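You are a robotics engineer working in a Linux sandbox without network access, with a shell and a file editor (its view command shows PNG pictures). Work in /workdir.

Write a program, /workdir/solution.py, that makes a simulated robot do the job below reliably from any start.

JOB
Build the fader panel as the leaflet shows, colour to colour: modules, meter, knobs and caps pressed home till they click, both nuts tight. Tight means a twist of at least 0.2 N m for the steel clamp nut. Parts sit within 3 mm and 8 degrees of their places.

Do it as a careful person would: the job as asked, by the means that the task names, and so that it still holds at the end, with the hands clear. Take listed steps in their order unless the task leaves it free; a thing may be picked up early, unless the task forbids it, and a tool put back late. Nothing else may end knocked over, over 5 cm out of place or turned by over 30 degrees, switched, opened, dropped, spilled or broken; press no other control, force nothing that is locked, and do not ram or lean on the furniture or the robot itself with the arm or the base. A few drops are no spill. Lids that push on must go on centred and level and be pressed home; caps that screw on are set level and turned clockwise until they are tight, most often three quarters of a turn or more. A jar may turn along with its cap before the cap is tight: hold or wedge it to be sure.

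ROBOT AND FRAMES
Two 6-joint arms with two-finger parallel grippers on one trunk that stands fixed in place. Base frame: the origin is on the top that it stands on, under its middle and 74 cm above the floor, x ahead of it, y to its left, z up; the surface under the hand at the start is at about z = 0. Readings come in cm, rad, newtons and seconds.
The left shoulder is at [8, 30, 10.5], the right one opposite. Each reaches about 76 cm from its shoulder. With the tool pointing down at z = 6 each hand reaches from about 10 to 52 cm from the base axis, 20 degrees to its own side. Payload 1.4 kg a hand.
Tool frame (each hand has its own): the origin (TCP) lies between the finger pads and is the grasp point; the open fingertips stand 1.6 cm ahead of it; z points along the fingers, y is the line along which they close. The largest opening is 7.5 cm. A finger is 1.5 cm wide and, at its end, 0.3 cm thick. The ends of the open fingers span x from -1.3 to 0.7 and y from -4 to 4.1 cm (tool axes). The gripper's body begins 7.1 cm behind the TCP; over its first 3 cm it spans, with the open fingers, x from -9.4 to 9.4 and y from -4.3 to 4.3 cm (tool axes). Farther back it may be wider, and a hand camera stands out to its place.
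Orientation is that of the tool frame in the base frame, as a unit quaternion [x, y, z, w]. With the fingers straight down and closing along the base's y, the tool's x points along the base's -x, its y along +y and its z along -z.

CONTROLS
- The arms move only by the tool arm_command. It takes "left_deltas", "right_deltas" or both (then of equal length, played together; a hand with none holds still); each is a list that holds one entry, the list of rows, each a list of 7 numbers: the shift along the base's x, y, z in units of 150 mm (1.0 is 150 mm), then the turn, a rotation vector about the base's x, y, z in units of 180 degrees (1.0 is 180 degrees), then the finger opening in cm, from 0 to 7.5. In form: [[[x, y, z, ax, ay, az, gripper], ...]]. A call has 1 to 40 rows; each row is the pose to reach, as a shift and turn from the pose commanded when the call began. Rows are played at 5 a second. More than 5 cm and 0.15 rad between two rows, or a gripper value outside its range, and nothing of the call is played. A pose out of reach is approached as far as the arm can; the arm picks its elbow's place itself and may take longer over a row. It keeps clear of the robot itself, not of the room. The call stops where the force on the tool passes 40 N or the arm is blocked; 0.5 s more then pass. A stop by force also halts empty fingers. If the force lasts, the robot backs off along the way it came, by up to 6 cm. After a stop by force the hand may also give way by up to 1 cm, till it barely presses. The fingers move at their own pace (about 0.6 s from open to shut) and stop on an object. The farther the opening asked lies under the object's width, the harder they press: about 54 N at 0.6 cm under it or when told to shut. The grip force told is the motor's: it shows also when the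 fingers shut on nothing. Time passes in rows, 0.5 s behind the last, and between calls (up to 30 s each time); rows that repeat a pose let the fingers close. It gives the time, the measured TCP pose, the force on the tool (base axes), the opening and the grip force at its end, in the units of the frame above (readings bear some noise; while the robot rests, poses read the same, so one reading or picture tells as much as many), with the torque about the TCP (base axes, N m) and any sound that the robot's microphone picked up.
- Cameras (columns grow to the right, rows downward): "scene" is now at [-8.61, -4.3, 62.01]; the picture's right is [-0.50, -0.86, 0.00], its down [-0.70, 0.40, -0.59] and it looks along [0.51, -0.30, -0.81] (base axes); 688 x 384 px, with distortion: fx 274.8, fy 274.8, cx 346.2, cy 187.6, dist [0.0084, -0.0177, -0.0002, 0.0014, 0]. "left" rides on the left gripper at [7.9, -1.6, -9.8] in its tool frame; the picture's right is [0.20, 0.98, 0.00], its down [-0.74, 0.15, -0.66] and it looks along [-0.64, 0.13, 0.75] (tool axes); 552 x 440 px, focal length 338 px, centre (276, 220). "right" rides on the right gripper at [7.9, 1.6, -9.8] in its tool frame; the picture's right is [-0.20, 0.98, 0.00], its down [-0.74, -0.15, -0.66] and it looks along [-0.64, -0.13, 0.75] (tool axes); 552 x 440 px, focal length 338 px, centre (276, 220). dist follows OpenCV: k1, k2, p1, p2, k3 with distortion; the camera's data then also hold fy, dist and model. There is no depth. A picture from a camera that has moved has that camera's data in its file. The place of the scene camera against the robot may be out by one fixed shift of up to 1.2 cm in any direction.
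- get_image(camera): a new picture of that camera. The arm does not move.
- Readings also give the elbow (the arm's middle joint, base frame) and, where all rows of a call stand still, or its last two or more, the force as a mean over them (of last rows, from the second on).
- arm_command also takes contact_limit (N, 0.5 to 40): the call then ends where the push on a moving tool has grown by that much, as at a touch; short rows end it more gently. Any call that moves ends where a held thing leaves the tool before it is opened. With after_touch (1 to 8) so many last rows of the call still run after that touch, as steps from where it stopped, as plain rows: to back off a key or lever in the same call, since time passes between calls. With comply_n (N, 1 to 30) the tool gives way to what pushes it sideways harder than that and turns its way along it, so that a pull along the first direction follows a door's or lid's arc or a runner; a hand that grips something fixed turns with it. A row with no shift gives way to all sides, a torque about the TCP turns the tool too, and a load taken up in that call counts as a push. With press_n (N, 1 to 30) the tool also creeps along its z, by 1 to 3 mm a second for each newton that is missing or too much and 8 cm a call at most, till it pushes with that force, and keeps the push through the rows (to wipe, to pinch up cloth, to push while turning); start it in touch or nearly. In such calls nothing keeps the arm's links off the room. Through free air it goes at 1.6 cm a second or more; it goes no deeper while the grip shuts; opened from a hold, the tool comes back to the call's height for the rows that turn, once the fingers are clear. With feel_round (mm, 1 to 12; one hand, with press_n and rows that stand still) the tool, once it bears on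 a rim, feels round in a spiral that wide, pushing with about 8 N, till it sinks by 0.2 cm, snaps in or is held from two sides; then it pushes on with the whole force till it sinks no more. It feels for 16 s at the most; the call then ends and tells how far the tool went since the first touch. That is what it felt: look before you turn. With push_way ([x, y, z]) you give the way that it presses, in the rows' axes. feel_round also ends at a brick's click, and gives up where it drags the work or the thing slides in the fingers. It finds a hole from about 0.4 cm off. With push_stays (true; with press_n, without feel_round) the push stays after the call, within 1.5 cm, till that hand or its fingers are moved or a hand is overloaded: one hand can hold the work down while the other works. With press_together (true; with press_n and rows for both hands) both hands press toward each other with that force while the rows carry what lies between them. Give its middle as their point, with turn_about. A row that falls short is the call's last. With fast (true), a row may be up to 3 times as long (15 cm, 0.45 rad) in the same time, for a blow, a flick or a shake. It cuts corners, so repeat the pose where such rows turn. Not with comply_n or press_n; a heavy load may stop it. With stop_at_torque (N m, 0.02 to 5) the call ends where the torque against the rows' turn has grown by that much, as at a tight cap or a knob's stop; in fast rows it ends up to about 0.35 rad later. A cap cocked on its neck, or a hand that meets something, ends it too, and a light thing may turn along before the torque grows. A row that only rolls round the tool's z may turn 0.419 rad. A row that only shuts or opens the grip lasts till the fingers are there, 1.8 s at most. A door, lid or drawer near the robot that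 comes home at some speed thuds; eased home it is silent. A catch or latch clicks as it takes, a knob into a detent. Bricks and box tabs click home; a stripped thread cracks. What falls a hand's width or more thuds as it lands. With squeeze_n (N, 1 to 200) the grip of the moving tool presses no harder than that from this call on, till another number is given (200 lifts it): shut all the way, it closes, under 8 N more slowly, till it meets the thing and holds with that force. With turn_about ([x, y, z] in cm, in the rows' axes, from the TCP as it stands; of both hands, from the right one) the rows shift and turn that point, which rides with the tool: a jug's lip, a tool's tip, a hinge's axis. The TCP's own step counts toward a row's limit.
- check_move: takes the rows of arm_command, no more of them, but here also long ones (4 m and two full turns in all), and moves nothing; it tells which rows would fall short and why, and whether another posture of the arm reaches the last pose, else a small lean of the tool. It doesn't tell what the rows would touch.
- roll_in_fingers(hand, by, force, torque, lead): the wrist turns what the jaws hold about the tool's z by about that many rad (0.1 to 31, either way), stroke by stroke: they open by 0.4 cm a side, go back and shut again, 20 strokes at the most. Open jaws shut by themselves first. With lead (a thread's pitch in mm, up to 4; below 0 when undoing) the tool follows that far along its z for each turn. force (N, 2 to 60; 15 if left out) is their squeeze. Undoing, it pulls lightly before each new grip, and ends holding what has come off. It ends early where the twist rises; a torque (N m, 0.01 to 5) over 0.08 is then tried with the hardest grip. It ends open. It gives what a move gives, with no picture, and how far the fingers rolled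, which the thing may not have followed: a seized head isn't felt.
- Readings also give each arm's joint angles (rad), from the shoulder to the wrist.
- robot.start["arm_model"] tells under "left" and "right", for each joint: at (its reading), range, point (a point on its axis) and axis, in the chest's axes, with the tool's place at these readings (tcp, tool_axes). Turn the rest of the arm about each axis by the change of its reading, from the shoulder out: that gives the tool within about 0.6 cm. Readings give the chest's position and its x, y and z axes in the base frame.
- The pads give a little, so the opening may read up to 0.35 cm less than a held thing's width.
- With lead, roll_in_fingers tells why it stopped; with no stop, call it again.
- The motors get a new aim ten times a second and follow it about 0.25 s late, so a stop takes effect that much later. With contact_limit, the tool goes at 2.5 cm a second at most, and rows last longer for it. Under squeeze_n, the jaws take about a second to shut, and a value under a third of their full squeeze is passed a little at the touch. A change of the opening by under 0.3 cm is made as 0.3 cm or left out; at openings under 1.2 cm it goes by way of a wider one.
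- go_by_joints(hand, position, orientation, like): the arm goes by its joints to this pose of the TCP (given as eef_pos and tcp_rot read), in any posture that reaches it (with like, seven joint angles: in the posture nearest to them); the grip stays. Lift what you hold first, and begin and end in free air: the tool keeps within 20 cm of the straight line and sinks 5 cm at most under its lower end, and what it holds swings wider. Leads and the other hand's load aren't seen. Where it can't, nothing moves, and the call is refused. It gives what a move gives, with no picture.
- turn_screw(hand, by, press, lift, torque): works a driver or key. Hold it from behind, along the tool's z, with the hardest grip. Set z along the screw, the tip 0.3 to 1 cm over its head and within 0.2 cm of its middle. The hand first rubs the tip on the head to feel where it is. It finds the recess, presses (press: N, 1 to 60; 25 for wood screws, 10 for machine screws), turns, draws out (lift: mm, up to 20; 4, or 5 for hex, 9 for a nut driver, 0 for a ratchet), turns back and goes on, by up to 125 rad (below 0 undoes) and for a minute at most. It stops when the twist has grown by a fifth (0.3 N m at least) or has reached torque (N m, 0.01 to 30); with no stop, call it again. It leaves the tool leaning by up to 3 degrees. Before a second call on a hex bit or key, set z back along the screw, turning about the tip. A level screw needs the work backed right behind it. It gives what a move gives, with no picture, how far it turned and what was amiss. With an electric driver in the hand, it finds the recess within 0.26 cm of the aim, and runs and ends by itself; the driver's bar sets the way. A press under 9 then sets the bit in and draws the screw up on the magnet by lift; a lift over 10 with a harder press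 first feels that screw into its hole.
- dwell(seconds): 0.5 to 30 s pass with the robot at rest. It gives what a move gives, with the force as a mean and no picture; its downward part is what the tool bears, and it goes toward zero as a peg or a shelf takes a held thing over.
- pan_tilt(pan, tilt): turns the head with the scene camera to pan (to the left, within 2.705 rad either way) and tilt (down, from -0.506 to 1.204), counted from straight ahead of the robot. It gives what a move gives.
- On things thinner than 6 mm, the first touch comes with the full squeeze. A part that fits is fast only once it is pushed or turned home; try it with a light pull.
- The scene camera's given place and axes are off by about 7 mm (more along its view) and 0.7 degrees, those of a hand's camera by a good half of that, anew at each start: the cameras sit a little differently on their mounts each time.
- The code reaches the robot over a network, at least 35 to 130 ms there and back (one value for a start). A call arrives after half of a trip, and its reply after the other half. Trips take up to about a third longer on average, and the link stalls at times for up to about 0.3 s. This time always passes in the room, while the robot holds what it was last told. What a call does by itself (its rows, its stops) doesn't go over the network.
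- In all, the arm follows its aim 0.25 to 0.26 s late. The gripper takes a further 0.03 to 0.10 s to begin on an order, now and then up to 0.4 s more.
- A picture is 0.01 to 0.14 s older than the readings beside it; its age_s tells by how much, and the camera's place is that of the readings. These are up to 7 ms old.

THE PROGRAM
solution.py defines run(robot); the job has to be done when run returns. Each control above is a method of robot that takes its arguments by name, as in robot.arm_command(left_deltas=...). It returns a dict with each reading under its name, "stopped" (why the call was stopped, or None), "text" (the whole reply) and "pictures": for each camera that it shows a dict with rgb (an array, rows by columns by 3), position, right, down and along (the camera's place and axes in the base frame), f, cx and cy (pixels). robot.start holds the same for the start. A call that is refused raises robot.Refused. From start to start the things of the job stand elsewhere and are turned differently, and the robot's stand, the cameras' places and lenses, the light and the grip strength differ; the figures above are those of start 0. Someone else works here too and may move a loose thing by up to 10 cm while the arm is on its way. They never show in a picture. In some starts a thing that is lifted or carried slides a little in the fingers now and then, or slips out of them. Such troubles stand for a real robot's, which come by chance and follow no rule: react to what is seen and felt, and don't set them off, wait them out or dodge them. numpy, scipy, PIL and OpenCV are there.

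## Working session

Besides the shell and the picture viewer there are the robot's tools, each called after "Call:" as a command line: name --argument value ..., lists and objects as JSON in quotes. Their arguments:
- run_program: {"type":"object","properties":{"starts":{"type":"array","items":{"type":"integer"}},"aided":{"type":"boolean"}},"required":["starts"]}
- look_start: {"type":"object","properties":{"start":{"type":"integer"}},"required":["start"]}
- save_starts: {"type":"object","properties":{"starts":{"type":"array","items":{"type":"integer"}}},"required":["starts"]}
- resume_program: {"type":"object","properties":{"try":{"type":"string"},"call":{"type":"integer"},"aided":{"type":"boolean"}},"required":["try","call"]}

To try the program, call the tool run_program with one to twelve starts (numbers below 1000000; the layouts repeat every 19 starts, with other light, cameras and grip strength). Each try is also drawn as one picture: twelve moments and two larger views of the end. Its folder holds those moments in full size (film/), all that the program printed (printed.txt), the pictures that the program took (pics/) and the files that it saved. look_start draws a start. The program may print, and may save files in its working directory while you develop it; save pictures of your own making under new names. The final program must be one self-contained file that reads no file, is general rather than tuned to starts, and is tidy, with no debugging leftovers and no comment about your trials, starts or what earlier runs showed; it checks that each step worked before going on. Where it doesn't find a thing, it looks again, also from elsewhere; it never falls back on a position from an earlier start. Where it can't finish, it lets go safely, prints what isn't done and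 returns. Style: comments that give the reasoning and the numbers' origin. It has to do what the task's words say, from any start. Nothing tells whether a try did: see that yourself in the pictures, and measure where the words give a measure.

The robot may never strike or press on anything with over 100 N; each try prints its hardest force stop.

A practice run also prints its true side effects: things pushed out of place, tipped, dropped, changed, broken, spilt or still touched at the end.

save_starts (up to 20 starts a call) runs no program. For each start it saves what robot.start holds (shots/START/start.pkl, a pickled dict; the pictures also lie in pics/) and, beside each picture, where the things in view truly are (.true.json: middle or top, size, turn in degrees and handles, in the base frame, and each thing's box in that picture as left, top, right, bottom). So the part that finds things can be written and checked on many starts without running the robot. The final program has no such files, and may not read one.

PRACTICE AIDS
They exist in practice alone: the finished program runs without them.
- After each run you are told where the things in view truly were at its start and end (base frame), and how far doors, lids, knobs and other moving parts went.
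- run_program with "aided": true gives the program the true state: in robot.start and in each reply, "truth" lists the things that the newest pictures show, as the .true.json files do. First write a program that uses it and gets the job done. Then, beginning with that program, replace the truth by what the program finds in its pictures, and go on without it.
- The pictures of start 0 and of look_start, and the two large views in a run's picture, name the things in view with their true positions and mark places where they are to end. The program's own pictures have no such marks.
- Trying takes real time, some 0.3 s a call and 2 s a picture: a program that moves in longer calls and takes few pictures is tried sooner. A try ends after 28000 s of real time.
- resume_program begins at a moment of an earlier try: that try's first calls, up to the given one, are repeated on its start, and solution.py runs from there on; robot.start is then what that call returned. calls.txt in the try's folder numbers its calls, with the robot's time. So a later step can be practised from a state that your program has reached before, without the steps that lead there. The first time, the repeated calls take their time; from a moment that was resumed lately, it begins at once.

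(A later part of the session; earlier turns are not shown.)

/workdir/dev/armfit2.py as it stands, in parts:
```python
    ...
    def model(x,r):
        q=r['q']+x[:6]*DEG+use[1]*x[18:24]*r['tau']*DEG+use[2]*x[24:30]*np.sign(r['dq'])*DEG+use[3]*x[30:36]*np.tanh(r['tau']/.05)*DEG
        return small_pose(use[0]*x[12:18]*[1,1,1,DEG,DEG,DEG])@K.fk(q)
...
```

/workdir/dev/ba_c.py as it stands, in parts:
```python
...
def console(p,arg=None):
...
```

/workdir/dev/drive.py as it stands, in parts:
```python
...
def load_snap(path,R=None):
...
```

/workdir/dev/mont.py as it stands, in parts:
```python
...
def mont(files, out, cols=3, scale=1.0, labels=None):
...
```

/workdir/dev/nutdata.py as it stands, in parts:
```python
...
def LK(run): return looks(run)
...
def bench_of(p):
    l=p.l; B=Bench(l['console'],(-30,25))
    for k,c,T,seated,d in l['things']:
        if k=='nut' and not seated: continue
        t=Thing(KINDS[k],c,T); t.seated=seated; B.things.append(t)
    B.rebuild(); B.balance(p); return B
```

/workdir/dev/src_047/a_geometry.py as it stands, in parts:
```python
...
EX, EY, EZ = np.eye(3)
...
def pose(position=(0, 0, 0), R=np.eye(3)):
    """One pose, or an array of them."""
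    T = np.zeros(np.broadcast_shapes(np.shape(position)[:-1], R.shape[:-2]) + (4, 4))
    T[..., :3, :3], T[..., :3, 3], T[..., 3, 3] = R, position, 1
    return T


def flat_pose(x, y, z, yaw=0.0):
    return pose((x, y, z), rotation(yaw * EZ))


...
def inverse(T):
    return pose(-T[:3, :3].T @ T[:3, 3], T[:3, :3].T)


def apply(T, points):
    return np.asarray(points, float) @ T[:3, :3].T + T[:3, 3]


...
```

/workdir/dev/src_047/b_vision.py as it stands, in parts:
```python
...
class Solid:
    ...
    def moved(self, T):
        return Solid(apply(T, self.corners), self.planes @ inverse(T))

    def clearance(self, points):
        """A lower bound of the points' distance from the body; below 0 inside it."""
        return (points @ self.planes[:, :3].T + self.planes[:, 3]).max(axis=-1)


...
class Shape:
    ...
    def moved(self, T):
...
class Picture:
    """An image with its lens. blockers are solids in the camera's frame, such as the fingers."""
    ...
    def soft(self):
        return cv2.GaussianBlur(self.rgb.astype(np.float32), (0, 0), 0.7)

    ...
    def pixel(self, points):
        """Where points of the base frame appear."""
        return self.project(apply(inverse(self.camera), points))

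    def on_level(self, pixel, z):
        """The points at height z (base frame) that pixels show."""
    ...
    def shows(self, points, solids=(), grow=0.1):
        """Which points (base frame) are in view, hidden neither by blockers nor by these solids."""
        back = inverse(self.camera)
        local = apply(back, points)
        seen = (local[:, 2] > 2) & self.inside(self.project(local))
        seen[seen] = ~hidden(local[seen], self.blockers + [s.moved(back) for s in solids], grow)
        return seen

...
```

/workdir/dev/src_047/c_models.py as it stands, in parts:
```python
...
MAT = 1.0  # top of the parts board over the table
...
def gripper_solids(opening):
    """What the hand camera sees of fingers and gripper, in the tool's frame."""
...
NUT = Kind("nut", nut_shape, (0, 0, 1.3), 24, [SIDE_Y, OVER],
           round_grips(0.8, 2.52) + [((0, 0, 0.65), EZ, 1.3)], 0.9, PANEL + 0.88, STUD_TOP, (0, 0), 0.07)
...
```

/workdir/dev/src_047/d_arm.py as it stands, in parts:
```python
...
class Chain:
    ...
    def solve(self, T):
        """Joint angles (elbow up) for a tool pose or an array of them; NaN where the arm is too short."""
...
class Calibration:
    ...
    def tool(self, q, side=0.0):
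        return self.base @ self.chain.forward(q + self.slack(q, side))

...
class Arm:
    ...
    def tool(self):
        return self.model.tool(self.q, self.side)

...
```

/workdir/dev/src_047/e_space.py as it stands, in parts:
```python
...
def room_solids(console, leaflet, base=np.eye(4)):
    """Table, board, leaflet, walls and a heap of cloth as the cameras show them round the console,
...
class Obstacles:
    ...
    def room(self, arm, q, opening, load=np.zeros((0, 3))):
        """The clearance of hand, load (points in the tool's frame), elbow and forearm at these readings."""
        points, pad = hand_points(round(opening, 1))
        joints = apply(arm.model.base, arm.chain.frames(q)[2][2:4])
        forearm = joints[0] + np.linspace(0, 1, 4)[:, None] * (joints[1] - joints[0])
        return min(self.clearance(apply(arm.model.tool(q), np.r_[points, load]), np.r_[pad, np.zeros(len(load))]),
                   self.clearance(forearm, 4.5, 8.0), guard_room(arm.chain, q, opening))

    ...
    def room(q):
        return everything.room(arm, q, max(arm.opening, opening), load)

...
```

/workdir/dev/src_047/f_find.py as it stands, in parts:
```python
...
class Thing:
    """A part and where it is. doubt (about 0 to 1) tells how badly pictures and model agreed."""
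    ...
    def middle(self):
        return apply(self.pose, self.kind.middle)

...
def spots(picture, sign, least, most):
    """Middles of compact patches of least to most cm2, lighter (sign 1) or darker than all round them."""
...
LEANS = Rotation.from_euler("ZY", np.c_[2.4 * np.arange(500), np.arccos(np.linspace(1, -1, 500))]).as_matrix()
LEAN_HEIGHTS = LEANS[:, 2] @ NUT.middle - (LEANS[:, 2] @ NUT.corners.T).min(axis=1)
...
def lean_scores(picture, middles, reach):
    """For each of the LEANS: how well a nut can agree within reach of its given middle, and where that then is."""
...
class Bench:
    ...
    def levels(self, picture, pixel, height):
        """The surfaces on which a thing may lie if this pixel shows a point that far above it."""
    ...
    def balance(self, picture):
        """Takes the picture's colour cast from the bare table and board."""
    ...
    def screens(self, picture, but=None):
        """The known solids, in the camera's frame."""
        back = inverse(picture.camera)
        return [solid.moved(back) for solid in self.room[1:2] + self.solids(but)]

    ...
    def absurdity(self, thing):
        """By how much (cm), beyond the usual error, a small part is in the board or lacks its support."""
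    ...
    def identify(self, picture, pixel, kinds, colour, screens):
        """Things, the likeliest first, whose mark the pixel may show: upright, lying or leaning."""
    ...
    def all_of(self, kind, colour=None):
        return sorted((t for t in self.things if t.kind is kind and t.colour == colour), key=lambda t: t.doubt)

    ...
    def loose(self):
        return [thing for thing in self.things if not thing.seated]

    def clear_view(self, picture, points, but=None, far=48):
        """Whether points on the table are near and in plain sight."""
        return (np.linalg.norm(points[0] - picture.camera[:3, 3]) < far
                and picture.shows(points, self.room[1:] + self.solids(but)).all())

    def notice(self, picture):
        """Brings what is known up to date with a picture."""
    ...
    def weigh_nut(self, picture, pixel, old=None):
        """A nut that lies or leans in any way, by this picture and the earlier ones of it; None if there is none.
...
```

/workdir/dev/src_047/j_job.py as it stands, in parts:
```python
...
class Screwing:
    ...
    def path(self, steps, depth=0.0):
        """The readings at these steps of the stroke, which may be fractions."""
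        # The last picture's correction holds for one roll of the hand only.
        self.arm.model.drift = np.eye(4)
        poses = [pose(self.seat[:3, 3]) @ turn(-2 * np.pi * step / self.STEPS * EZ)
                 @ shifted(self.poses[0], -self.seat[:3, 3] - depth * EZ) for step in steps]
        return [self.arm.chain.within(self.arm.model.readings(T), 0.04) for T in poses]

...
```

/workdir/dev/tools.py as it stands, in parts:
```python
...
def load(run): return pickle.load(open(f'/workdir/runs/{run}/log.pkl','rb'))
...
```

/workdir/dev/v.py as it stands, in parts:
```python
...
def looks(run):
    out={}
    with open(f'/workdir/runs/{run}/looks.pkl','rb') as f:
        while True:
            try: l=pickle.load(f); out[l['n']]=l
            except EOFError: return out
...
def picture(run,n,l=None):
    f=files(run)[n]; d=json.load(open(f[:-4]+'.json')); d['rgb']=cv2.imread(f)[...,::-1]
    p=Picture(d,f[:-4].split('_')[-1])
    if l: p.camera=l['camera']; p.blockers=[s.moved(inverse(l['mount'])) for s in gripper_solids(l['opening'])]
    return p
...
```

```bash
cd /workdir; cat src/b_vision.py; grep -n "def nut" -A28 src/c_models.py; grep -n "^NUT" -A4 src/c_models.py
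```

```text
from a_geometry import *

# ---------------------------------------------------------------------------
# Edge models, and fitting them to a picture.
# ---------------------------------------------------------------------------

# Across an edge, towards a face of such a colour, this mix of R, G and B grows.
# The mix for blue is nought for the duller blue of the mat.
KEYS = {None: (0, 0, 0), "light": (1, 1, 1), "dark": (-1, -1, -1),
        "red": (1, -0.6, -0.4), "yellow": (0.6, 0.4, -1), "green": (-0.6, 1, -0.4),
        "blue": (-0.2, -1, 0.9)}


class Solid:
    """A convex body, which hides what is behind it and is in the fingers' way."""

    def __init__(self, corners, planes=None):
        self.corners = np.asarray(corners, float)
        if planes is None:
            planes = np.unique(ConvexHull(self.corners).equations.round(5), axis=0)
        self.planes = planes

    def moved(self, T):
        return Solid(apply(T, self.corners), self.planes @ inverse(T))

    def clearance(self, points):
        """A lower bound of the points' distance from the body; below 0 inside it."""
        return (points @ self.planes[:, :3].T + self.planes[:, 3]).max(axis=-1)


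def box_solid(low, high):
    planes = np.c_[np.r_[np.eye(3), -np.eye(3)], np.r_[-np.asarray(high, float), low]]
    return Solid(list(itertools.product(*zip(low, high))), planes)


class Shape:
    """Points along the edges of a rigid thing, its solids, and its paint: (corners, colour).

    Each point has its edge's direction, the normals of the two faces that meet
    there, a radius (a rounded edge is seen that far out from the point), the way
    into the first face, and colour keys for when the edge is an outline or a crease.
    With a side, it counts only for a camera on that side of it.
    """

    FIELDS = ("point", "along", "face1", "face2", "inward", "radius", "outline_key",
              "crease_key", "weight", "side")
    VECTORS = ("along", "face1", "face2", "inward", "side")

    def __init__(self, step=0.4):
        self.step = step
        self.solids, self.paint = [], []
        for name in self.FIELDS:
            setattr(self, name, np.zeros(0 if name in ("radius", "weight") else (0, 3)))

    def add(self, point, along, face1, face2, inward, radius=0.0, outline=None, crease=None,
            weight=1.0, side=0.0):
        n = len(point)
        # The points of one edge share their errors, so a long edge counts less per point.
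        values = (point, along, face1, face2, inward, radius, KEYS[outline], KEYS[crease],
                  weight / np.sqrt(n), side)
        for name, value in zip(self.FIELDS, values):
            old = getattr(self, name)
            setattr(self, name, np.concatenate([old, np.broadcast_to(value, (n,) + old.shape[1:])]))

    def line(self, a, b, face1, face2, inward=None, **style):
        a, b = np.asarray(a, float), np.asarray(b, float)
        n = max(2, int(np.linalg.norm(b - a) / self.step + 0.437))
        share = (np.arange(n) + 1.0) / (n + 1)
        inward = -np.asarray(face2, float) if inward is None else inward
        self.add(a + share[:, None] * (b - a), unit(b - a), face1, face2, inward, **style)

    def rectangle(self, x0, x1, y0, y1, z):
        """The sides of a level rectangle, each with its outward normal."""
        return [((x0, y0, z), (x0, y1, z), -EX), ((x1, y0, z), (x1, y1, z), EX),
                ((x0, y0, z), (x1, y0, z), -EY), ((x0, y1, z), (x1, y1, z), EY)]

    def box(self, x0, x1, y0, y1, z0, z1, colour=None, crease=None, round_by=0.0, edges="tsb",
            weight=1.0):
        """A block; edges tells which count: top, sides (the upright ones), bottom."""
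        self.solids.append(box_solid((x0, y0, z0), (x1, y1, z1)))
        self.paint.append((self.solids[-1].corners, colour))
        r = round_by
        x0, x1, y0, y1 = x0 + r, x1 - r, y0 + r, y1 - r
        style = dict(radius=r, outline=colour, weight=weight)
        for letter, z, up in (("t", z1 - r, EZ), ("b", z0 + r, -EZ)):
            if letter in edges:
                for a, b, out in self.rectangle(x0, x1, y0, y1, z):
                    self.line(a, b, up, out, crease=crease if letter == "t" else None, **style)
        if "s" in edges:
            for (x, nx), (y, ny) in itertools.product(((x0, -EX), (x1, EX)), ((y0, -EY), (y1, EY))):
                self.line((x, y, z0 + r), (x, y, z1 - r), nx, ny, **style)

    def patch(self, x0, x1, y0, y1, z, colour, up=EZ, weight=1.0):
        """A rectangle printed on a level face."""
        self.paint.append((np.array(list(itertools.product((x0, x1), (y0, y1), (z,)))), colour))
        for a, b, out in self.rectangle(x0, x1, y0, y1, z):
            self.line(a, b, up, up, inward=-out, crease=colour, weight=weight)

    def pocket(self, x0, x1, y0, y1, z):
        """The rim of a recess, whose walls are darker than the face round it."""
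        for a, b, out in self.rectangle(x0, x1, y0, y1, z):
            self.line(a, b, EZ, -out, outline="light", crease="light")

    def round_points(self, x, y, z, radius):
        n = max(12, 4 * int(2 * np.pi * radius / self.step / 4 + 0.437))
        angle = np.arange(n) * 2 * np.pi / n
        out = np.c_[np.cos(angle), np.sin(angle), np.zeros(n)]
        return (x, y, z) + radius * out, np.cross(EZ, out), out

    def ring(self, x, y, z, radius, up=EZ, weight=1.0, **style):
        """The rim of a round end."""
        point, along, out = self.round_points(x, y, z, radius)
        self.add(point, along, up, out, -out, weight=2 * weight, **style)

    def disc(self, x, y, z, radius, colour, up=EZ, weight=1.0):
        """A round mark or hole on a level face."""
        point, along, out = self.round_points(x, y, z, radius)
        self.add(point, along, up, up, -out, crease=colour, weight=2 * weight)

    def shaft(self, x, y, z0, z1, radius, colour=None, weight=1.0):
        """The side of a cylinder, which is seen as two outlines."""
        for side in (1, -1):
            self.line((x, y, z0), (x, y, z1), np.zeros(3), np.zeros(3), radius=side * radius,
                      outline=colour, weight=weight)
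        angle = np.arange(12) * np.pi / 6
        self.solids.append(Solid([(x + radius * np.cos(a), y + radius * np.sin(a), z)
                                  for a in angle for z in (z0, z1)]))
        self.paint.append((self.solids[-1].corners, colour))

    def moved(self, T):
        out = Shape(self.step)
        for name in self.FIELDS:
            value = getattr(self, name)
            setattr(out, name, value @ T[:3, :3].T if name in self.VECTORS else value)
        out.point = apply(T, self.point)
        out.solids = [solid.moved(T) for solid in self.solids]
        out.paint = [(apply(T, corners), colour) for corners, colour in self.paint]
        return out

    @classmethod
    def joined(cls, shapes):
        out = cls()
        for name in cls.FIELDS:
            setattr(out, name, np.concatenate([getattr(s, name) for s in shapes]))
        out.solids = [solid for s in shapes for solid in s.solids]
        out.paint = [coat for s in shapes for coat in s.paint]
        return out


def hidden(points, solids, grow):
    """Which points (camera frame) lie behind one of the solids, each grown by grow."""
    if not solids or not len(points):
        return np.zeros(len(points), bool)
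    planes = np.concatenate([s.planes for s in solids]).astype(np.float32)
    first = np.cumsum([0] + [len(s.planes) for s in solids[:-1]])
    rate = planes[:, :3] @ points.T.astype(np.float32)
    rate[np.abs(rate) < 1e-6] = 1e-6
    share = (grow - planes[:, 3:]) / rate
    enter = np.maximum.reduceat(np.where(rate < 0, share, 0), first)
    leave = np.minimum.reduceat(np.where(rate > 0, share, 1), first)
    return (enter < leave).any(axis=0)


class Picture:
    """An image with its lens. blockers are solids in the camera's frame, such as the fingers."""

    def __init__(self, data, name="scene"):
        self.name, self.rgb = name, np.asarray(data["rgb"], np.uint8)
        self.height, self.width = self.rgb.shape[:2]
        self.focal = np.array([data["f"], data.get("fy", data["f"])], float)
        self.centre = np.array([data["cx"], data["cy"]]) - 0.5
        self.dist = np.asarray(data["dist"], float) if "dist" in data else None
        axes = np.c_[data["right"], data["down"], data["along"]]
        self.given = pose(data["position"], Rotation.from_matrix(axes).as_matrix())
        self.camera = self.given
        self.blockers = []
        grey = self.soft.mean(axis=2)
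        self.grain = max(0.15, 1.5 * float(np.median(np.abs(np.diff(grey, axis=1)))))

    @property
    @functools.lru_cache(maxsize=3)
    def soft(self):
        return cv2.GaussianBlur(self.rgb.astype(np.float32), (0, 0), 0.7)

    @property
    @functools.lru_cache(maxsize=1)
    def edge_field(self):
        """Strength and direction of the edges, as the cosine and sine of twice their normal's angle."""
        dx, dy = (cv2.Sobel(self.soft, cv2.CV_32F, *order, scale=0.25) for order in ((1, 0), (0, 1)))
        xx, xy, yy = (dx * dx).sum(2), (dx * dy).sum(2), (dy * dy).sum(2)
        clear = 4 * (2.5 * self.grain + 0.025 * self.soft.mean(axis=2)) ** 2
        return cv2.GaussianBlur(np.dstack([xx - yy, 2 * xy]) / (xx + yy + clear)[..., None], (0, 0), 1.3)

    def project(self, points):
        xy = points[..., :2] / np.maximum(points[..., 2:], 0.5)
        if self.dist is not None:
            k1, k2, p1, p2, k3 = self.dist
            x, y = xy[..., 0], xy[..., 1]
            r2 = np.minimum(x * x + y * y, 3.0)
            bulge = 1 + r2 * (k1 + r2 * (k2 + r2 * k3))
            xy = np.stack([x * bulge + 2 * p1 * x * y + p2 * (r2 + 2 * x * x),
                           y * bulge + p1 * (r2 + 2 * y * y) + 2 * p2 * x * y], axis=-1)
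        return xy * self.focal + self.centre

    def pixel(self, points):
        """Where points of the base frame appear."""
        return self.project(apply(inverse(self.camera), points))

    def on_level(self, pixel, z):
        """The points at height z (base frame) that pixels show."""
        xy = (np.asarray(pixel, float) - self.centre) / self.focal
        if self.dist is not None:
            xy = cv2.undistortPoints(xy.reshape(-1, 1, 2), np.eye(3), self.dist).reshape(xy.shape)
        ray = xy @ self.camera[:3, :2].T + self.camera[:3, 2]
        eye = self.camera[:3, 3]
        return eye + ray * (np.asarray(z)[..., None] - eye[2]) / np.minimum(ray[..., 2:], -1e-3)

    def inside(self, uv, border=3):
        return ((uv >= border) & (uv <= (self.width - 1 - border, self.height - 1 - border))).all(-1)

    def shows(self, points, solids=(), grow=0.1):
        """Which points (base frame) are in view, hidden neither by blockers nor by these solids."""
        back = inverse(self.camera)
        local = apply(back, points)
        seen = (local[:, 2] > 2) & self.inside(self.project(local))
        seen[seen] = ~hidden(local[seen], self.blockers + [s.moved(back) for s in solids], grow)
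        return seen

    def sample(self, uv, image=None):
        """Colours, or the values of another image, at an array (n, m, 2) of places."""
        image = self.soft if image is None else image
        return cv2.remap(image, uv.astype(np.float32), None, cv2.INTER_LINEAR,
                         borderMode=cv2.BORDER_REPLICATE)


class Edges:
    """The edge points of a shape that a picture shows when the shape is at T (camera frame)."""

    def __init__(self, picture, shape, T, blockers=(), anywhere=False):
        R = T[:3, :3].T
        point, along = apply(T, shape.point), shape.along @ R
        face1, face2, inward = shape.face1 @ R, shape.face2 @ R, shape.inward @ R
        sight = unit(point)
        seen1, seen2 = -(face1 * sight).sum(1), -(face2 * sight).sum(1)
        across = unit(np.cross(along, sight))
        curved = ~shape.face1.any(axis=1)
        outline = curved | (seen1 * seen2 < 0)
        away = np.where(curved, np.sign(shape.radius), np.sign(((face1 + face2) * across).sum(1)))
        point = point + across * (away * np.abs(shape.radius) * outline)[:, None]
        inward = np.where(outline[:, None], -across * away[:, None], inward)
        # A face seen edge-on brings two edges too close together to tell apart.
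        keep = curved | (np.maximum(seen1, seen2) > 0.15)
        keep &= outline | ((shape.radius == 0) & (np.minimum(seen1, seen2) > 0.12))
        keep &= (point[:, 2] > 2) & (np.abs((along * sight).sum(1)) < 0.97)
        keep &= (shape.side @ R * sight).sum(1) <= 0
        if not anywhere:
            keep &= picture.inside(picture.project(point))
        index = np.flatnonzero(keep)
        near = point[index] - 0.05 * sight[index]
        covered = hidden(near, [s.moved(T) for s in shape.solids], -0.02)
        covered |= hidden(near - 0.25 * sight[index], list(blockers), 0.08)
        covered |= hidden(point[index], picture.blockers, 0.09)
        self.index = index = index[~covered]
        self.point, self.weight, self.outline = point[index], shape.weight[index], outline[index]
        self.uv = picture.project(self.point)
        self.tangent = unit(picture.project(self.point + 0.01 * along[index]) - self.uv)
        normal = self.tangent[:, ::-1] * (1, -1)
        into = picture.project(self.point + 0.01 * inward[index]) - self.uv
        self.normal = normal * np.where((normal * into).sum(1) < 0, -1, 1)[:, None]
        self.key = unit(np.where(self.outline[:, None], shape.outline_key[index],
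                                 shape.crease_key[index]))
        # How far each point moves across its edge, in pixels, for a small motion of the shape.
        depth = self.point[:, 2:]
        scaled = self.normal * picture.focal
        pull = np.c_[scaled, -(scaled * self.point[:, :2] / depth).sum(1)] / depth
        self.motion = np.c_[pull, np.cross(self.point, pull)]

    def __len__(self):
        return len(self.index)

    def profiles(self, picture, reach):
        """Edge strength (0 to 1) and raw contrast at half-pixel steps across each edge."""
        steps = np.arange(-2 * reach - 1, 2 * reach + 2) * 0.5
        places = self.uv[:, None] + steps[None, :, None] * self.normal[:, None]
        colour = sum(picture.sample(places + k * self.tangent[:, None]) for k in (-1.5, 0, 1.5)) / 3
        change = colour[:, 2:] - colour[:, :-2]
        contrast = np.linalg.norm(change, axis=2)
        keyed = np.einsum("nsc,nc->ns", change, self.key)
        contrast[(keyed < 0.1 * contrast) & self.key.any(axis=1)[:, None]] = 0
        contrast[~picture.inside(places[:, 1:-1], 1)] = 0
        # What counts as a clear edge scales with the grain and with the brightness there.
        clear = 2.5 * picture.grain + 0.025 * colour[:, 1:-1].mean(axis=2)
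        return steps[1:-1], contrast ** 2 / (contrast ** 2 + 2 * clear ** 2), contrast

    def match(self, picture, doubt):
        """Offset of the likeliest edge from each point, and its strength."""
        doubt = np.broadcast_to(doubt, len(self))
        steps, strength, contrast = self.profiles(picture, int(min(12, 2 + 2.5 * doubt.max())))
        peak = np.zeros_like(contrast, bool)
        peak[:, 1:-1] = (contrast[:, 1:-1] > contrast[:, :-2]) & (contrast[:, 1:-1] >= contrast[:, 2:])
        merit = peak * strength * contrast ** 0.5 * np.exp(-0.5 * (steps / doubt[:, None]) ** 2)
        best = np.clip(merit.argmax(axis=1), 1, len(steps) - 2)
        row = np.arange(len(self))
        a, b, c = (contrast[row, best + k] for k in (-1, 0, 1))
        offset = steps[best] + np.clip(0.25 * (c - a) / np.maximum(2 * b - a - c, 1e-6), -0.25, 0.25)
        return offset, strength[row, best] * peak[row, best]


def root(covariance):
    values, vectors = np.linalg.eigh(covariance)
    return vectors * np.sqrt(np.maximum(values, 1e-14))


class Fit:
    """A shape's pose T in the camera's frame, from its edges and a prior (T0, covariance).

    support is the share of the visible edge points that found an edge where the fit
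    puts them, count their number; information tells what the picture alone fixes.
    """

    NOISE = 0.35  # px: error of one whole edge

    def __init__(self, picture, shape, T0, covariance, blockers=(), start=None, search=True):
        self.T, self.covariance = T0 if start is None else start, covariance
        self.support, self.count, self.information = 0.0, 0, np.zeros((6, 6))
        S = root(covariance)
        z = np.zeros(6) if start is None else np.linalg.solve(S, six_of(start @ inverse(T0)))
        doubts = (1.5, 1.0, 0.8, 0.8) if search else (2.5, 1.5, 1.0, 0.8, 0.8)
        for round_ in range(2 * search + len(doubts)):
            edges = Edges(picture, shape, self.T, blockers)
            if len(edges) < 6:
                return
            J = edges.motion @ S
            if round_ < 2 * search:
                step = self.search(picture, edges, J, z, 1.0 if round_ == 0 else 0.4)
            else:
                doubt = doubts[round_ - 2 * search]
                offset, strength = edges.match(picture, doubt)
                step = np.zeros(6)
                for _ in range(4):
                    miss = (offset - J @ step) / (0.7 * doubt)
                    w = edges.weight * strength / (1 + miss ** 2) ** 2 / self.NOISE ** 2
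                    H = J.T @ (w[:, None] * J) + np.eye(6)
                    step = np.linalg.solve(H, J.T @ (w * offset) - z)
            z = z + step
            self.T = small_pose(S @ step) @ self.T
        self.covariance = S @ np.linalg.solve(H, S.T)
        self.information = edges.motion.T @ (w[:, None] * edges.motion)
        self.strain = float(np.linalg.norm(z))
        self.edges, self.found = edges, strength * (np.abs(offset - J @ step) < 1.0)
        self.count = len(edges)
        self.support = float(np.average(self.found, weights=edges.weight))

    @staticmethod
    def search(picture, edges, J, z, width):
        """The step that puts most points on edges: a random search that narrows down."""
        pick = np.unique(np.linspace(0, len(edges) - 1, 400).astype(int))
        size = width * np.linalg.norm(J, axis=1)
        reach = int(np.clip(3 * np.percentile(size, 80) + 2, 3, 45))
        strength = edges.profiles(picture, reach)[1][pick]
        J, weight, row = J[pick], edges.weight[pick] * len(edges) / len(pick), np.arange(len(pick))
        random = np.random.default_rng(0)
        best, steps = np.zeros((1, 6)), random.normal(size=(1500, 6)) * width
        # Directions in which the points move much are narrowed first.
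        gain, axes = np.linalg.eigh(J.T @ J / len(J))
        for blur in np.geomspace(max(0.8, reach / 7), 0.6, 5):
            table = cv2.GaussianBlur(strength, (2 * int(5 * blur) + 1, 1), 2 * blur, sigmaY=0.1,
                                     borderType=cv2.BORDER_CONSTANT) * np.sqrt(max(1, blur))
            steps = np.r_[best, steps]
            at = np.clip(np.rint(2 * (steps @ J.T + reach)).astype(int), 0, 4 * reach)
            score = table[row, at] @ weight - 0.25 * ((steps + z) ** 2).sum(1)
            best = steps[np.argsort(-score)[:12]]
            jitter = np.minimum(0.5 * width, 0.6 * blur / np.sqrt(gain + 1e-9))
            steps = np.repeat(best, 50, axis=0) + (random.normal(size=(600, 6)) * jitter) @ axes.T
        return best[0]


def best_fit(picture, shape, T0, covariance, blockers=(), tries=6, enough=0.7):
    """Fit() from several starts, for a prior so wide that it may lock on the wrong edges."""
    random, S = np.random.default_rng(1), root(covariance)
    best = Fit(picture, shape, T0, covariance, blockers)
    for _ in range(tries - 1):
        if best.support >= enough:
            break
        fit = Fit(picture, shape, T0, covariance, blockers, start=small_pose(S @ random.normal(size=6)) @ T0)
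        best = max(best, fit, key=lambda f: f.support * min(f.count, 60))
    return best
148:def nut_shape(colour=None):
149-    """A knurled head on a collar. Its faces mirror the room, but the chamfer is lighter than both."""
150-    s = Shape(0.22)
151-    s.shaft(0, 0, 0.36, 1.146, 1.27, weight=0.5)
152-    s.shaft(0, 0, 0, 0.36, 0.75, weight=0.3)
153-    s.solids.append(Solid(s.solids[0].corners * (0.95, 0.95, 1) + 0.154 * EZ))
154-    for face, rim, up in ((1.3, 1.146, EZ), (0.36, 0.45, -EZ)):
155-        s.ring(0, 0, face, 1.22, up, weight=2, crease="dark", side=up)
156-        point, along, out = s.round_points(0, 0, rim, 1.255)
157-        s.add(point, along, out, out, -up, crease="dark", weight=2, side=up)
158-        # Seen from the other side, this end lies in the nut's shadow.
159-        s.ring(0, 0, face, 1.255, up, weight=0.5, side=-up)
160-    s.ring(0, 0, 0, 0.75, -EZ, weight=0.5, side=EZ)
161-    s.ring(0, 0, 0, 0.72, -EZ, weight=1.5, side=-EZ)
162-    s.disc(0, 0, 1.3, 0.318, None)
163-    s.disc(0, 0, 0, 0.318, None, up=-EZ)
164-    return s
165-
166-
167:def nut_outline():
168-    """What shows of a nut however it lies and whatever it mirrors: the knurls' stripes, its rims and its hole."""
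169-    s = Shape(0.3)
170-    for z in (0.65, 1.0):
171-        point, along, out = s.round_points(0, 0, z, 1.26)
172-        s.add(point, EZ, out, out, along, weight=1.5)
173-    s.ring(0, 0, 1.27, 1.25, weight=1.5)
174-    s.ring(0, 0, 0.38, 1.25, -EZ, weight=1.5)
175-    s.ring(0, 0, 0, 0.74, -EZ, weight=0.8, side=-EZ)
176-    s.disc(0, 0, 1.3, 0.318, None)
177-    s.disc(0, 0, 0, 0.318, None, up=-EZ)
178-    return s
179-
180-
181-class Kind:
182-    """A sort of part.
183-
184-    mark    its point that is easy to spot in a picture
185-    turns   in how many ways, round its z, it is the same; round ones get 24
186-    rests   its other ways of lying on a level, as turns from upright
187-    grips   (middle, closing direction, width) for the fingers
188-    bite    how far past that middle the fingertips may go
189-    seat    its height over the table when it is home
190-    brim    the height at which it meets its recess or post
191-    foot    half the length and width of what has to fit there
192-    play    how far off that may be set down
193-    """
194-
195-    def __init__(self, name, shape_of, mark, turns, rests, grips, bite, seat, brim, foot, play):
234:NUT = Kind("nut", nut_shape, (0, 0, 1.3), 24, [SIDE_Y, OVER],
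235-           round_grips(0.8, 2.52) + [((0, 0, 0.65), EZ, 1.3)], 0.9, PANEL + 0.88, STUD_TOP, (0, 0), 0.07)
236-KNOB = Kind("knob", knob_shape, (0, 0, 1.22), 24, [SIDE_Y, OVER],
237-            round_grips(0.83, 1.6) + [((0, 0, 0.83), EZ, 1.66)], 0.9, 4.98, 5.82, (0, 0), 0.06)
238-FADER = Kind("fader cap", fader_shape, (0, 0, 0.65), 2, [SIDE_X, SIDE_Y, OVER],
--
245:NUT_OVER = pose(1.66 * EZ, rotation(OVER))  # turns a nut over and leaves its head where it is
246-CONSOLE = console_shape()
247-
248-# (kind, colour, x, y in the console's frame), step by step as the leaflet shows them.
249-STEPS = [[(MODULE, colour, 0, y) for colour, y in BAY_Y.items()],
```

```bash
cd /workdir; ls runs/049_start65/snap*; cat > dev/t_b65.py <<'E'
"""replays pictures of a built run with the calibration of a stub run of the same start"""
import sys,glob,json; sys.path[:0]=['/workdir/dev','/workdir/src']
from drive import *
def pic(job,run,n,opening=7.5):
    f=glob.glob(f'/workdir/runs/{run}/pics/{n}_*.png')[0]; d=json.load(open(f[:-4]+'.json')); d['rgb']=cv2.imread(f)[...,::-1]
    hand=f[:-4].split('_')[-1]; p=Picture(d,hand); arm=next(a for a in job.arms if a.hand==hand)
    arm.model.drift=np.eye(4)
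    q=arm.chain.solve(p.given@inverse(arm.model.design)); p.camera=arm.model.tool(q)@arm.model.mount
    p.blockers=[s.moved(inverse(arm.model.mount)) for s in gripper_solids(opening)]
    return p
if __name__=='__main__':
    job=load_snap('/workdir/runs/049_start65/snap_635.pkl'); B=job.bench
    B.missed=(NUT,None,B.console@flat_pose(8.3,-9.7,NUT.seat)); B.leads=[]
    for n in (571,574,579,585,591,596,599,602,606,610,613,616,619,622,626,630,634,637,640,643,646,649,653,656,659):
        p=pic(job,'048_start65',n); B.notice(p)
        print(n,[(t.middle.round(1).tolist(),round(t.doubt,2),t.level,t.flat) for t in B.all_of(NUT) if not t.seated],[l[0].round(1).tolist() for l in B.leads if l[1] is NUT])
        if n in(579,591):
            mid=np.array([46.95,35.1,0.89]); px=p.pixel(mid); sp=spots(p,-1,0.08,0.6)
            print('  px',px,[s.round(1) for s in sp if np.linalg.norm(s-px)<30], np.linalg.norm(mid-p.camera[:3,3]))
            for s in sp:
                if np.linalg.norm(s-px)<30:
                    pt=p.on_level(s,1.3); print('  clear',B.clear_view(p,pt[None]+0.3*EZ),p.shows(pt[None]+0.3*EZ,B.room[1:]),[(round(t.doubt,2),t.level,t.pose[2,2].round(2)) for t in B.identify(p,s,[NUT],None,B.screens(p))[:3]], B.weigh_nut(p,s))
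E
python dev/t_b65.py
```

```text
runs/049_start65/snap_100.pkl
runs/049_start65/snap_1060.pkl
runs/049_start65/snap_1093.pkl
runs/049_start65/snap_1128.pkl
runs/049_start65/snap_1159.pkl
runs/049_start65/snap_1193.pkl
runs/049_start65/snap_1229.pkl
runs/049_start65/snap_1265.pkl
runs/049_start65/snap_1295.pkl
runs/049_start65/snap_1323.pkl
runs/049_start65/snap_1351.pkl
runs/049_start65/snap_1384.pkl
runs/049_start65/snap_167.pkl
runs/049_start65/snap_199.pkl
runs/049_start65/snap_242.pkl
runs/049_start65/snap_298.pkl
runs/049_start65/snap_351.pkl
runs/049_start65/snap_384.pkl
runs/049_start65/snap_482.pkl
runs/049_start65/snap_635.pkl
runs/049_start65/snap_716.pkl
runs/049_start65/snap_990.pkl
571 [] [[45.9, -44.9, 1.5]]
574 [] [[45.9, -44.9, 1.5]]
579 [] [[45.8, 35.2, 1.5], [45.9, -44.9, 1.5]]
  px [273.68 234.85] [array([276.5, 237.6])] 20.392481084768285
  clear True [ True] [(0.65, 0.0, 1.0), (0.82, 0.0, -1.0)] None
585 [] [[45.8, 35.2, 1.5], [45.9, -44.9, 1.5]]
591 [] [[45.9, -44.9, 1.5]]
  px [251.14 221.08] [array([252.5, 229.9])] 19.815620888896717
  clear True [ True] [(0.73, 1.0, 1.0), (0.79, 0.0, 1.0), (0.87, 1.0, -1.0)] None
596 [] []
599 [] []
602 [] [[35.9, -53.8, 1.5]]
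606 [] [[45.9, -44.6, 1.5], [35.9, -53.8, 1.5]]
610 [] [[45.9, -44.6, 1.5], [35.9, -53.8, 1.5]]
613 [] [[35.3, -45.1, 1.5], [46.5, -45.1, 1.5], [45.9, -44.6, 1.5], [35.9, -53.8, 1.5]]
616 [] [[35.3, -45.1, 1.5], [46.5, -45.1, 1.5], [45.9, -44.6, 1.5], [35.9, -53.8, 1.5]]
619 [] [[35.3, -45.1, 1.5], [46.5, -45.1, 1.5], [45.9, -44.6, 1.5], [35.9, -53.8, 1.5]]
622 [] [[35.3, -45.1, 1.5], [46.5, -45.1, 1.5], [45.9, -44.6, 1.5], [35.9, -53.8, 1.5]]
626 [] [[52.6, -27.8, 1.5], [35.3, -45.1, 1.5], [46.5, -45.1, 1.5], [45.9, -44.6, 1.5], [35.9, -53.8, 1.5]]
630 [] [[52.6, -27.8, 1.5], [35.3, -45.1, 1.5], [46.5, -45.1, 1.5], [45.9, -44.6, 1.5], [35.9, -53.8, 1.5]]
634 [] [[9.1, 21.1, 1.5], [19.7, 9.8, 1.5], [52.6, -27.8, 1.5], [35.3, -45.1, 1.5], [46.5, -45.1, 1.5], [45.9, -44.6, 1.5], [35.9, -53.8, 1.5]]
637 [] [[35.3, -45.0, 1.5], [52.8, -26.4, 1.5], [9.1, 21.1, 1.5], [19.7, 9.8, 1.5], [52.6, -27.8, 1.5], [35.3, -45.1, 1.5], [46.5, -45.1, 1.5], [45.9, -44.6, 1.5], [35.9, -53.8, 1.5]]
640 [] [[27.7, -74.9, 1.5], [35.3, -45.0, 1.5], [52.8, -26.4, 1.5], [9.1, 21.1, 1.5], [19.7, 9.8, 1.5], [52.6, -27.8, 1.5], [35.3, -45.1, 1.5], [46.5, -45.1, 1.5], [45.9, -44.6, 1.5], [35.9, -53.8, 1.5]]
643 [] [[49.9, -45.8, 1.5], [35.2, -45.1, 1.5], [53.0, -74.8, 1.5], [27.7, -74.9, 1.5], [35.3, -45.0, 1.5], [52.8, -26.4, 1.5], [9.1, 21.1, 1.5], [19.7, 9.8, 1.5], [52.6, -27.8, 1.5], [35.3, -45.1, 1.5], [46.5, -45.1, 1.5], [45.9, -44.6, 1.5], [35.9, -53.8, 1.5]]
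646 [] [[49.9, -45.8, 1.5], [35.2, -45.1, 1.5], [53.0, -74.8, 1.5], [27.7, -74.9, 1.5], [35.3, -45.0, 1.5], [52.8, -26.4, 1.5], [9.1, 21.1, 1.5], [19.7, 9.8, 1.5], [52.6, -27.8, 1.5], [35.3, -45.1, 1.5], [46.5, -45.1, 1.5], [45.9, -44.6, 1.5], [35.9, -53.8, 1.5], [31.5, 3.4, 6.8]]
649 [] [[49.9, -45.8, 1.5], [35.2, -45.1, 1.5], [53.0, -74.8, 1.5], [27.7, -74.9, 1.5], [35.3, -45.0, 1.5], [52.8, -26.4, 1.5], [9.1, 21.1, 1.5], [19.7, 9.8, 1.5], [52.6, -27.8, 1.5], [35.3, -45.1, 1.5], [46.5, -45.1, 1.5], [45.9, -44.6, 1.5], [35.9, -53.8, 1.5], [31.5, 3.4, 6.8], [40.0, 33.1, 1.6]]
653 [] [[49.9, -45.8, 1.5], [35.2, -45.1, 1.5], [53.0, -74.8, 1.5], [27.7, -74.9, 1.5], [35.3, -45.0, 1.5], [52.8, -26.4, 1.5], [9.1, 21.1, 1.5], [19.7, 9.8, 1.5], [52.6, -27.8, 1.5], [35.3, -45.1, 1.5], [46.5, -45.1, 1.5], [45.9, -44.6, 1.5], [35.9, -53.8, 1.5], [31.5, 3.4, 6.8], [40.0, 33.1, 1.6]]
656 [] [[13.4, -42.3, 1.5], [34.9, -45.0, 1.5], [19.0, -45.7, 1.5], [49.9, -45.8, 1.5], [35.2, -45.1, 1.5], [53.0, -74.8, 1.5], [27.7, -74.9, 1.5], [35.3, -45.0, 1.5], [52.8, -26.4, 1.5], [9.1, 21.1, 1.5], [19.7, 9.8, 1.5], [52.6, -27.8, 1.5], [35.3, -45.1, 1.5], [46.5, -45.1, 1.5], [45.9, -44.6, 1.5], [35.9, -53.8, 1.5], [31.5, 3.4, 6.8], [40.0, 33.1, 1.6], [37.0, -45.6, 1.6]]
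659 [([32.8, -2.9, 1.8], 0.34, 1.0, True)] [[-4.6, -3.9, 1.5], [8.2, 22.0, 1.5], [13.4, -42.3, 1.5], [34.9, -45.0, 1.5], [19.0, -45.7, 1.5], [49.9, -45.8, 1.5], [35.2, -45.1, 1.5], [53.0, -74.8, 1.5], [27.7, -74.9, 1.5], [35.3, -45.0, 1.5], [52.8, -26.4, 1.5], [9.1, 21.1, 1.5], [19.7, 9.8, 1.5], [52.6, -27.8, 1.5], [35.3, -45.1, 1.5], [46.5, -45.1, 1.5], [45.9, -44.6, 1.5], [35.9, -53.8, 1.5], [31.5, 3.4, 6.8], [40.0, 33.1, 1.6], [37.0, -45.6, 1.6], [16.2, 13.2, 0.7]]
```

```bash
cd /workdir; cat > dev/t_b66.py <<'E'
from t_b65 import *
job=load_snap('/workdir/runs/049_start65/snap_635.pkl'); B=job.bench
ims=[]
def detail(p,pixel):
    facing = np.sign(LEANS[:, :, 2] @ (p.camera[:3, 3] - p.on_level(pixel, 0)))
    marks = LEANS[:, :, 2] * facing[:, None] * NUT.middle[2]
    for level in B.levels(p,pixel,1.0):
        middles = p.on_level(pixel, level + LEAN_HEIGHTS + marks[:, 2]) - marks
        here, middles = lean_scores(p, middles, 0.3)
        for i in [0,499,*np.argsort(-here)[:6]]:
            flat = not 0.09 < abs(LEANS[i, 2, 2]) < 0.99
            nut = Thing(NUT, None, pose(middles[i] - LEANS[i] @ NUT.middle, LEANS[i]), flat); nut.level=level
            print('   ',level,i,round(here[i],1),'tilt',round(np.degrees(np.arccos(LEANS[i,2,2]))),'yaw',round(np.degrees(np.arctan2(LEANS[i,1,2],LEANS[i,0,2]))),middles[i].round(2),'abs',round(B.absurdity(nut),2))
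for n,px in ((579,(276.5,237.6)),(591,(252.5,229.9))):
    p=pic(job,'048_start65',n); B.balance(p); print(n,p.grain,p.soft.mean()); detail(p,np.array(px))
    u,v=map(int,px); im=p.rgb[v-45:v+45,u-45:u+45,::-1]; ims.append(cv2.resize(cv2.rotate(np.clip(im*2.0,0,255).astype(np.uint8),cv2.ROTATE_180),(400,400),interpolation=cv2.INTER_CUBIC))
    e=np.linalg.norm(p.edge_field,axis=2)[v-45:v+45,u-45:u+45]; ims.append(cv2.resize(cv2.rotate(cv2.cvtColor(np.clip(e*300,0,255).astype(np.uint8),cv2.COLOR_GRAY2BGR),cv2.ROTATE_180),(400,400)))
import v as V
L=V.looks('049_start65'); row=[]
for n in (639,650,655,658):
    p=V.picture('049_start65',n,L[n]); mid=np.array([46.95,35.1,0.89]); px=p.pixel(mid); sp=[s for s in spots(p,-1,0.08,0.6) if np.linalg.norm(s-px)<25]
    print('049',n,px,sp,np.linalg.norm(mid-p.camera[:3,3]))
    for s in sp: detail(p,s)
    u,v=map(int,px); im=p.rgb[v-45:v+45,u-45:u+45,::-1]; row.append(cv2.resize(cv2.rotate(np.clip(im*2.0,0,255).astype(np.uint8),cv2.ROTATE_180),(400,400),interpolation=cv2.INTER_CUBIC))
cv2.imwrite('/workdir/view/a.png',np.vstack([np.hstack(ims),np.hstack(row)]))
E
cd dev; python t_b66.py
```

```text
579 1.167520523071289 84.75686
    0.0 0 5.7 tilt 0 yaw 0 [46.98 35.26  0.65] abs 0.09
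    0.0 499 5.4 tilt 180 yaw -143 [46.98 35.26  0.65] abs 0.09
    0.0 27 7.6 tilt 27 yaw 113 [46.96 35.01  0.92] abs 0.04
    0.0 35 7.3 tilt 31 yaw 133 [47.07 35.03  0.94] abs 0.03
    0.0 30 7.1 tilt 28 yaw 165 [47.14 35.2   0.93] abs 0.13
    0.0 14 7.1 tilt 19 yaw 125 [46.98 35.09  0.86] abs 0.07
    0.0 11 7.1 tilt 17 yaw 73 [46.83 35.12  0.84] abs 0.01
    0.0 6 7.0 tilt 13 yaw 105 [46.92 35.12  0.8 ] abs 0.08
591 1.1073846817016602 72.6447
    0.0 0 4.5 tilt 0 yaw 0 [46.89 35.52  0.65] abs 0.0
    0.0 499 3.3 tilt 180 yaw -143 [46.93 35.51  0.65] abs 0.0
    0.0 11 8.2 tilt 17 yaw 73 [46.85 35.18  0.84] abs 0.0
    0.0 19 8.2 tilt 23 yaw 93 [46.87 35.05  0.89] abs 0.0
    0.0 6 7.5 tilt 13 yaw 105 [46.95 35.24  0.8 ] abs 0.05
    0.0 14 6.7 tilt 19 yaw 125 [47.03 35.18  0.86] abs 0.01
    0.0 24 6.1 tilt 25 yaw 60 [46.72 35.06  0.91] abs 0.0
    0.0 214 5.8 tilt 82 yaw -93 [46.94 36.    1.3 ] abs 0.46
    1.0 0 3.2 tilt 0 yaw 0 [46.83 34.9   1.65] abs 0.4
    1.0 499 2.9 tilt 180 yaw -143 [46.86 34.79  1.65] abs 0.29
    1.0 19 8.3 tilt 23 yaw 93 [46.82 34.49  1.89] abs 0.3
    1.0 11 6.4 tilt 17 yaw 73 [46.75 34.57  1.84] abs 0.37
    1.0 32 5.8 tilt 29 yaw 80 [46.74 34.36  1.93] abs 0.3
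    1.0 214 5.7 tilt 82 yaw -93 [46.88 35.38  2.3 ] abs 1.18
    1.0 27 5.5 tilt 27 yaw 113 [46.92 34.46  1.92] abs 0.3
    1.0 24 5.5 tilt 25 yaw 60 [46.62 34.5   1.91] abs 0.3
049 639 [ 2503.215 -2868.061] [] 26.422752070165362Traceback (most recent call last):
  File "/workdir/dev/t_b66.py", line 24, in <module>
    u,v=map(int,px); im=p.rgb[v-45:v+45,u-45:u+45,::-1]; row.append(cv2.resize(cv2.rotate(np.clip(im*2.0,0,255).astype(np.uint8),cv2.ROTATE_180),(400,400),interpolation=cv2.INTER_CUBIC))
                                                                    ~~~~~~~~~~^^^^^^^^^^^^^^^^^^^^^^^^^^^^^^^^^^^^^^^^^^^^^^^^^^^^^^^^^^^^^^^^^^^^^^^^^^^^^^^^^^^^^^^^^^^^^^^^^^^^^^^^^^^
cv2.error: OpenCV(4.12.0) /io/opencv/modules/imgproc/src/resize.cpp:4208: error: (-215:Assertion failed) !ssize.empty() in function 'resize'
```

View /workdir/view/a.png

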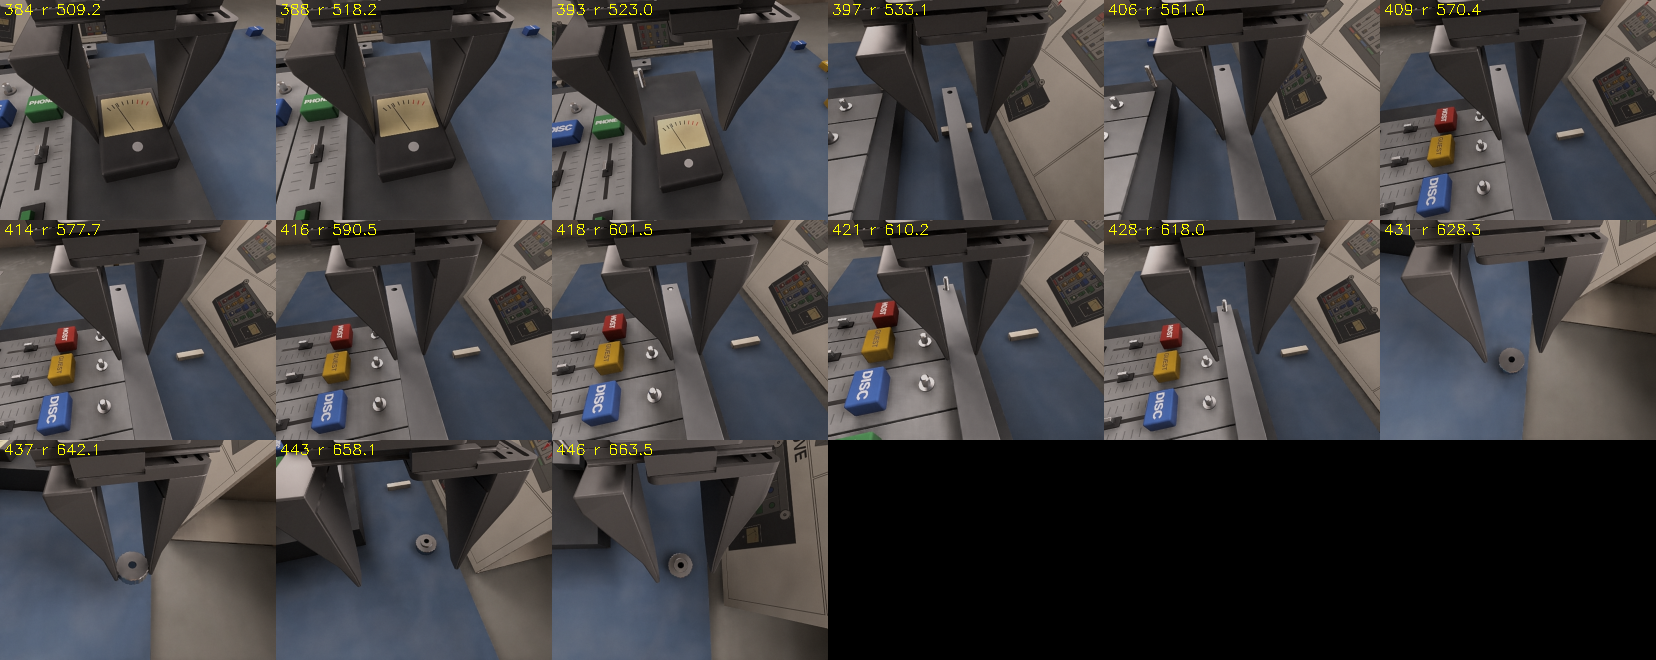

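```bash
cd /workdir; nproc; for d in runs/*; do if [ -f $d/looks.pkl ] && [ $(ls $d/pics 2>/dev/null | wc -l) -gt 50 ]; then echo -n "$(basename $d) "; fi; done; echo; cat > dev/t_nutfp.py <<'E'
"""best single-view lean merit of every dark dot in close pictures"""
import os; os.environ['OPENBLAS_NUM_THREADS']='1'
from nutdata import *
import multiprocessing as mp
cv2.setNumThreads(1)
def best(B,p,pixel):
    facing = np.sign(LEANS[:, :, 2] @ (p.camera[:3, 3] - p.on_level(pixel, 0)))
    marks = LEANS[:, :, 2] * facing[:, None] * NUT.middle[2]; found=[]
    for level in set(B.levels(p,pixel,1.0)):
        middles = p.on_level(pixel, level + LEAN_HEIGHTS + marks[:, 2]) - marks
        here, middles = lean_scores(p, middles, 0.3)
        for i in [0,499,*np.argsort(-here)[:25]]:
            flat = not 0.09 < abs(LEANS[i, 2, 2]) < 0.99
            nut = Thing(NUT, None, pose(middles[i] - LEANS[i] @ NUT.middle, LEANS[i]), flat); nut.level=level
            found.append((here[i]+0.7*flat-4*(B.absurdity(nut) if level<=MAT else 0.1),nut.pose,level,flat,float(B.clearance(nut.middle))))
    return max(found,key=lambda f:f[0],default=None)
def work(run):
    L=looks(run); out=[]
    for n,l in sorted(L.items()):
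        if l['load'] or sum(k=='nut' and s for k,c,T,s,d in l['things'])==2: continue
        try: p=picture(run,n,l)
        except Exception: continue
        p.l=l; B=bench_of(p); B.room=room_solids(B.console,(-25.3,19.3))
        nuts=[apply(T,NUT.middle) for k,c,T,s,d in l['things'] if k=='nut']
        for px in spots(p,-1,0.08,0.6):
            pt=p.on_level(px,1.3); d=np.linalg.norm(pt-p.camera[:3,3])
            if d>28 or not p.shows(pt[None]+0.3*EZ,B.room[1:])[0]: continue
            if any(np.linalg.norm(p.pixel(t.middle)-px)*d<1.3*p.focal[0] for t in B.all_of(NUT)): continue
            f=best(B,p,px)
            if f: out.append(dict(run=run,n=n,px=px,d=d,merit=f[0],T=f[1],level=f[2],flat=f[3],clear=f[4],plain=B.clear_view(p,pt[None]+0.3*EZ),known=min([np.linalg.norm(apply(f[1],NUT.middle)-m) for m in nuts]+[99]),
                other=min([np.linalg.norm(apply(f[1],NUT.middle)-t.middle) for t in B.loose() if t.kind.small]+[99])))
    return out
if __name__=='__main__':
    runs=[os.path.basename(d) for d in sorted(glob.glob('/workdir/runs/04[2359]_*')) if os.path.exists(d+'/looks.pkl')]
    with mp.Pool(os.cpu_count()) as P: R=sum(P.map(work,runs,1),[])
    pickle.dump(R,open('/tmp/nutfp.pkl','wb')); print(len(R))
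E
cd dev; time timeout 560 python t_nutfp.py
```

```text
2
041_start24 042_start19 042_start21 042_start27 042_start35 042_start36 042_start37 042_start42 042_start43 043_start38 043_start39 043_start40 043_start41 043_start44 043_start45 043_start46 043_start54 044_start1 044_start10 044_start11 044_start3 044_start5 044_start6 045_start47 045_start48 045_start49 045_start50 045_start51 045_start52 045_start53 045_start55 046_start0 046_start12 046_start13 046_start2 046_start4 046_start7 046_start8 046_start9 049_start65 
2450
real	3m37.082s
user	6m45.670s
sys	0m1.406s
```

```bash
cd /workdir/dev; cat > t_nutfp2.py <<'E'
from nutdata import *
R=pickle.load(open('/tmp/nutfp.pkl','rb'))
T=[r for r in R if r['known']<1.3]; F=[r for r in R if r['known']>=1.3]
print(len(T),len(F)); bins=[-20,3,4,5,6,7,8,9.2,11,30]
print(bins); print(np.histogram([r['merit'] for r in T],bins)[0]); print(np.histogram([r['merit'] for r in F],bins)[0])
G=[r for r in F if r['clear']>0.2 and r['other']>1.9]; print(np.histogram([r['merit'] for r in G],bins)[0])
G=sorted([r for r in G if r['merit']>6],key=lambda r:-r['merit']); ims=[];lab=[]
for r in G[:60]:
    l=LK(r['run'])[r['n']]; p=picture(r['run'],r['n'],l); u,v=map(int,r['px']); h=int(338/r['d']*2.6)
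    im=cv2.copyMakeBorder(p.rgb[...,::-1],h,h,h,h,0)[v:v+2*h,u:u+2*h]; im=np.clip((im/max(120,np.percentile(im,99)))**.7*255,0,255).astype(np.uint8)
    ims.append(cv2.resize(cv2.rotate(im,cv2.ROTATE_180),(150,150),interpolation=cv2.INTER_CUBIC)); lab.append(f"{r['run'][9:]}/{r['n']} {r['merit']:.1f} {'' if r['plain'] else 'h'}")
mont(ims,'/workdir/view/a.png',10,1,lab); print(len(G))
E
python t_nutfp2.py
```

```text
241 2209
[-20, 3, 4, 5, 6, 7, 8, 9.2, 11, 30]
[  8   5  11   4   8  11   4  20 170]
[261 327 414 335 300 270 143  69  90]
[207 257 292 212 133 103  84  33  37]
390
```

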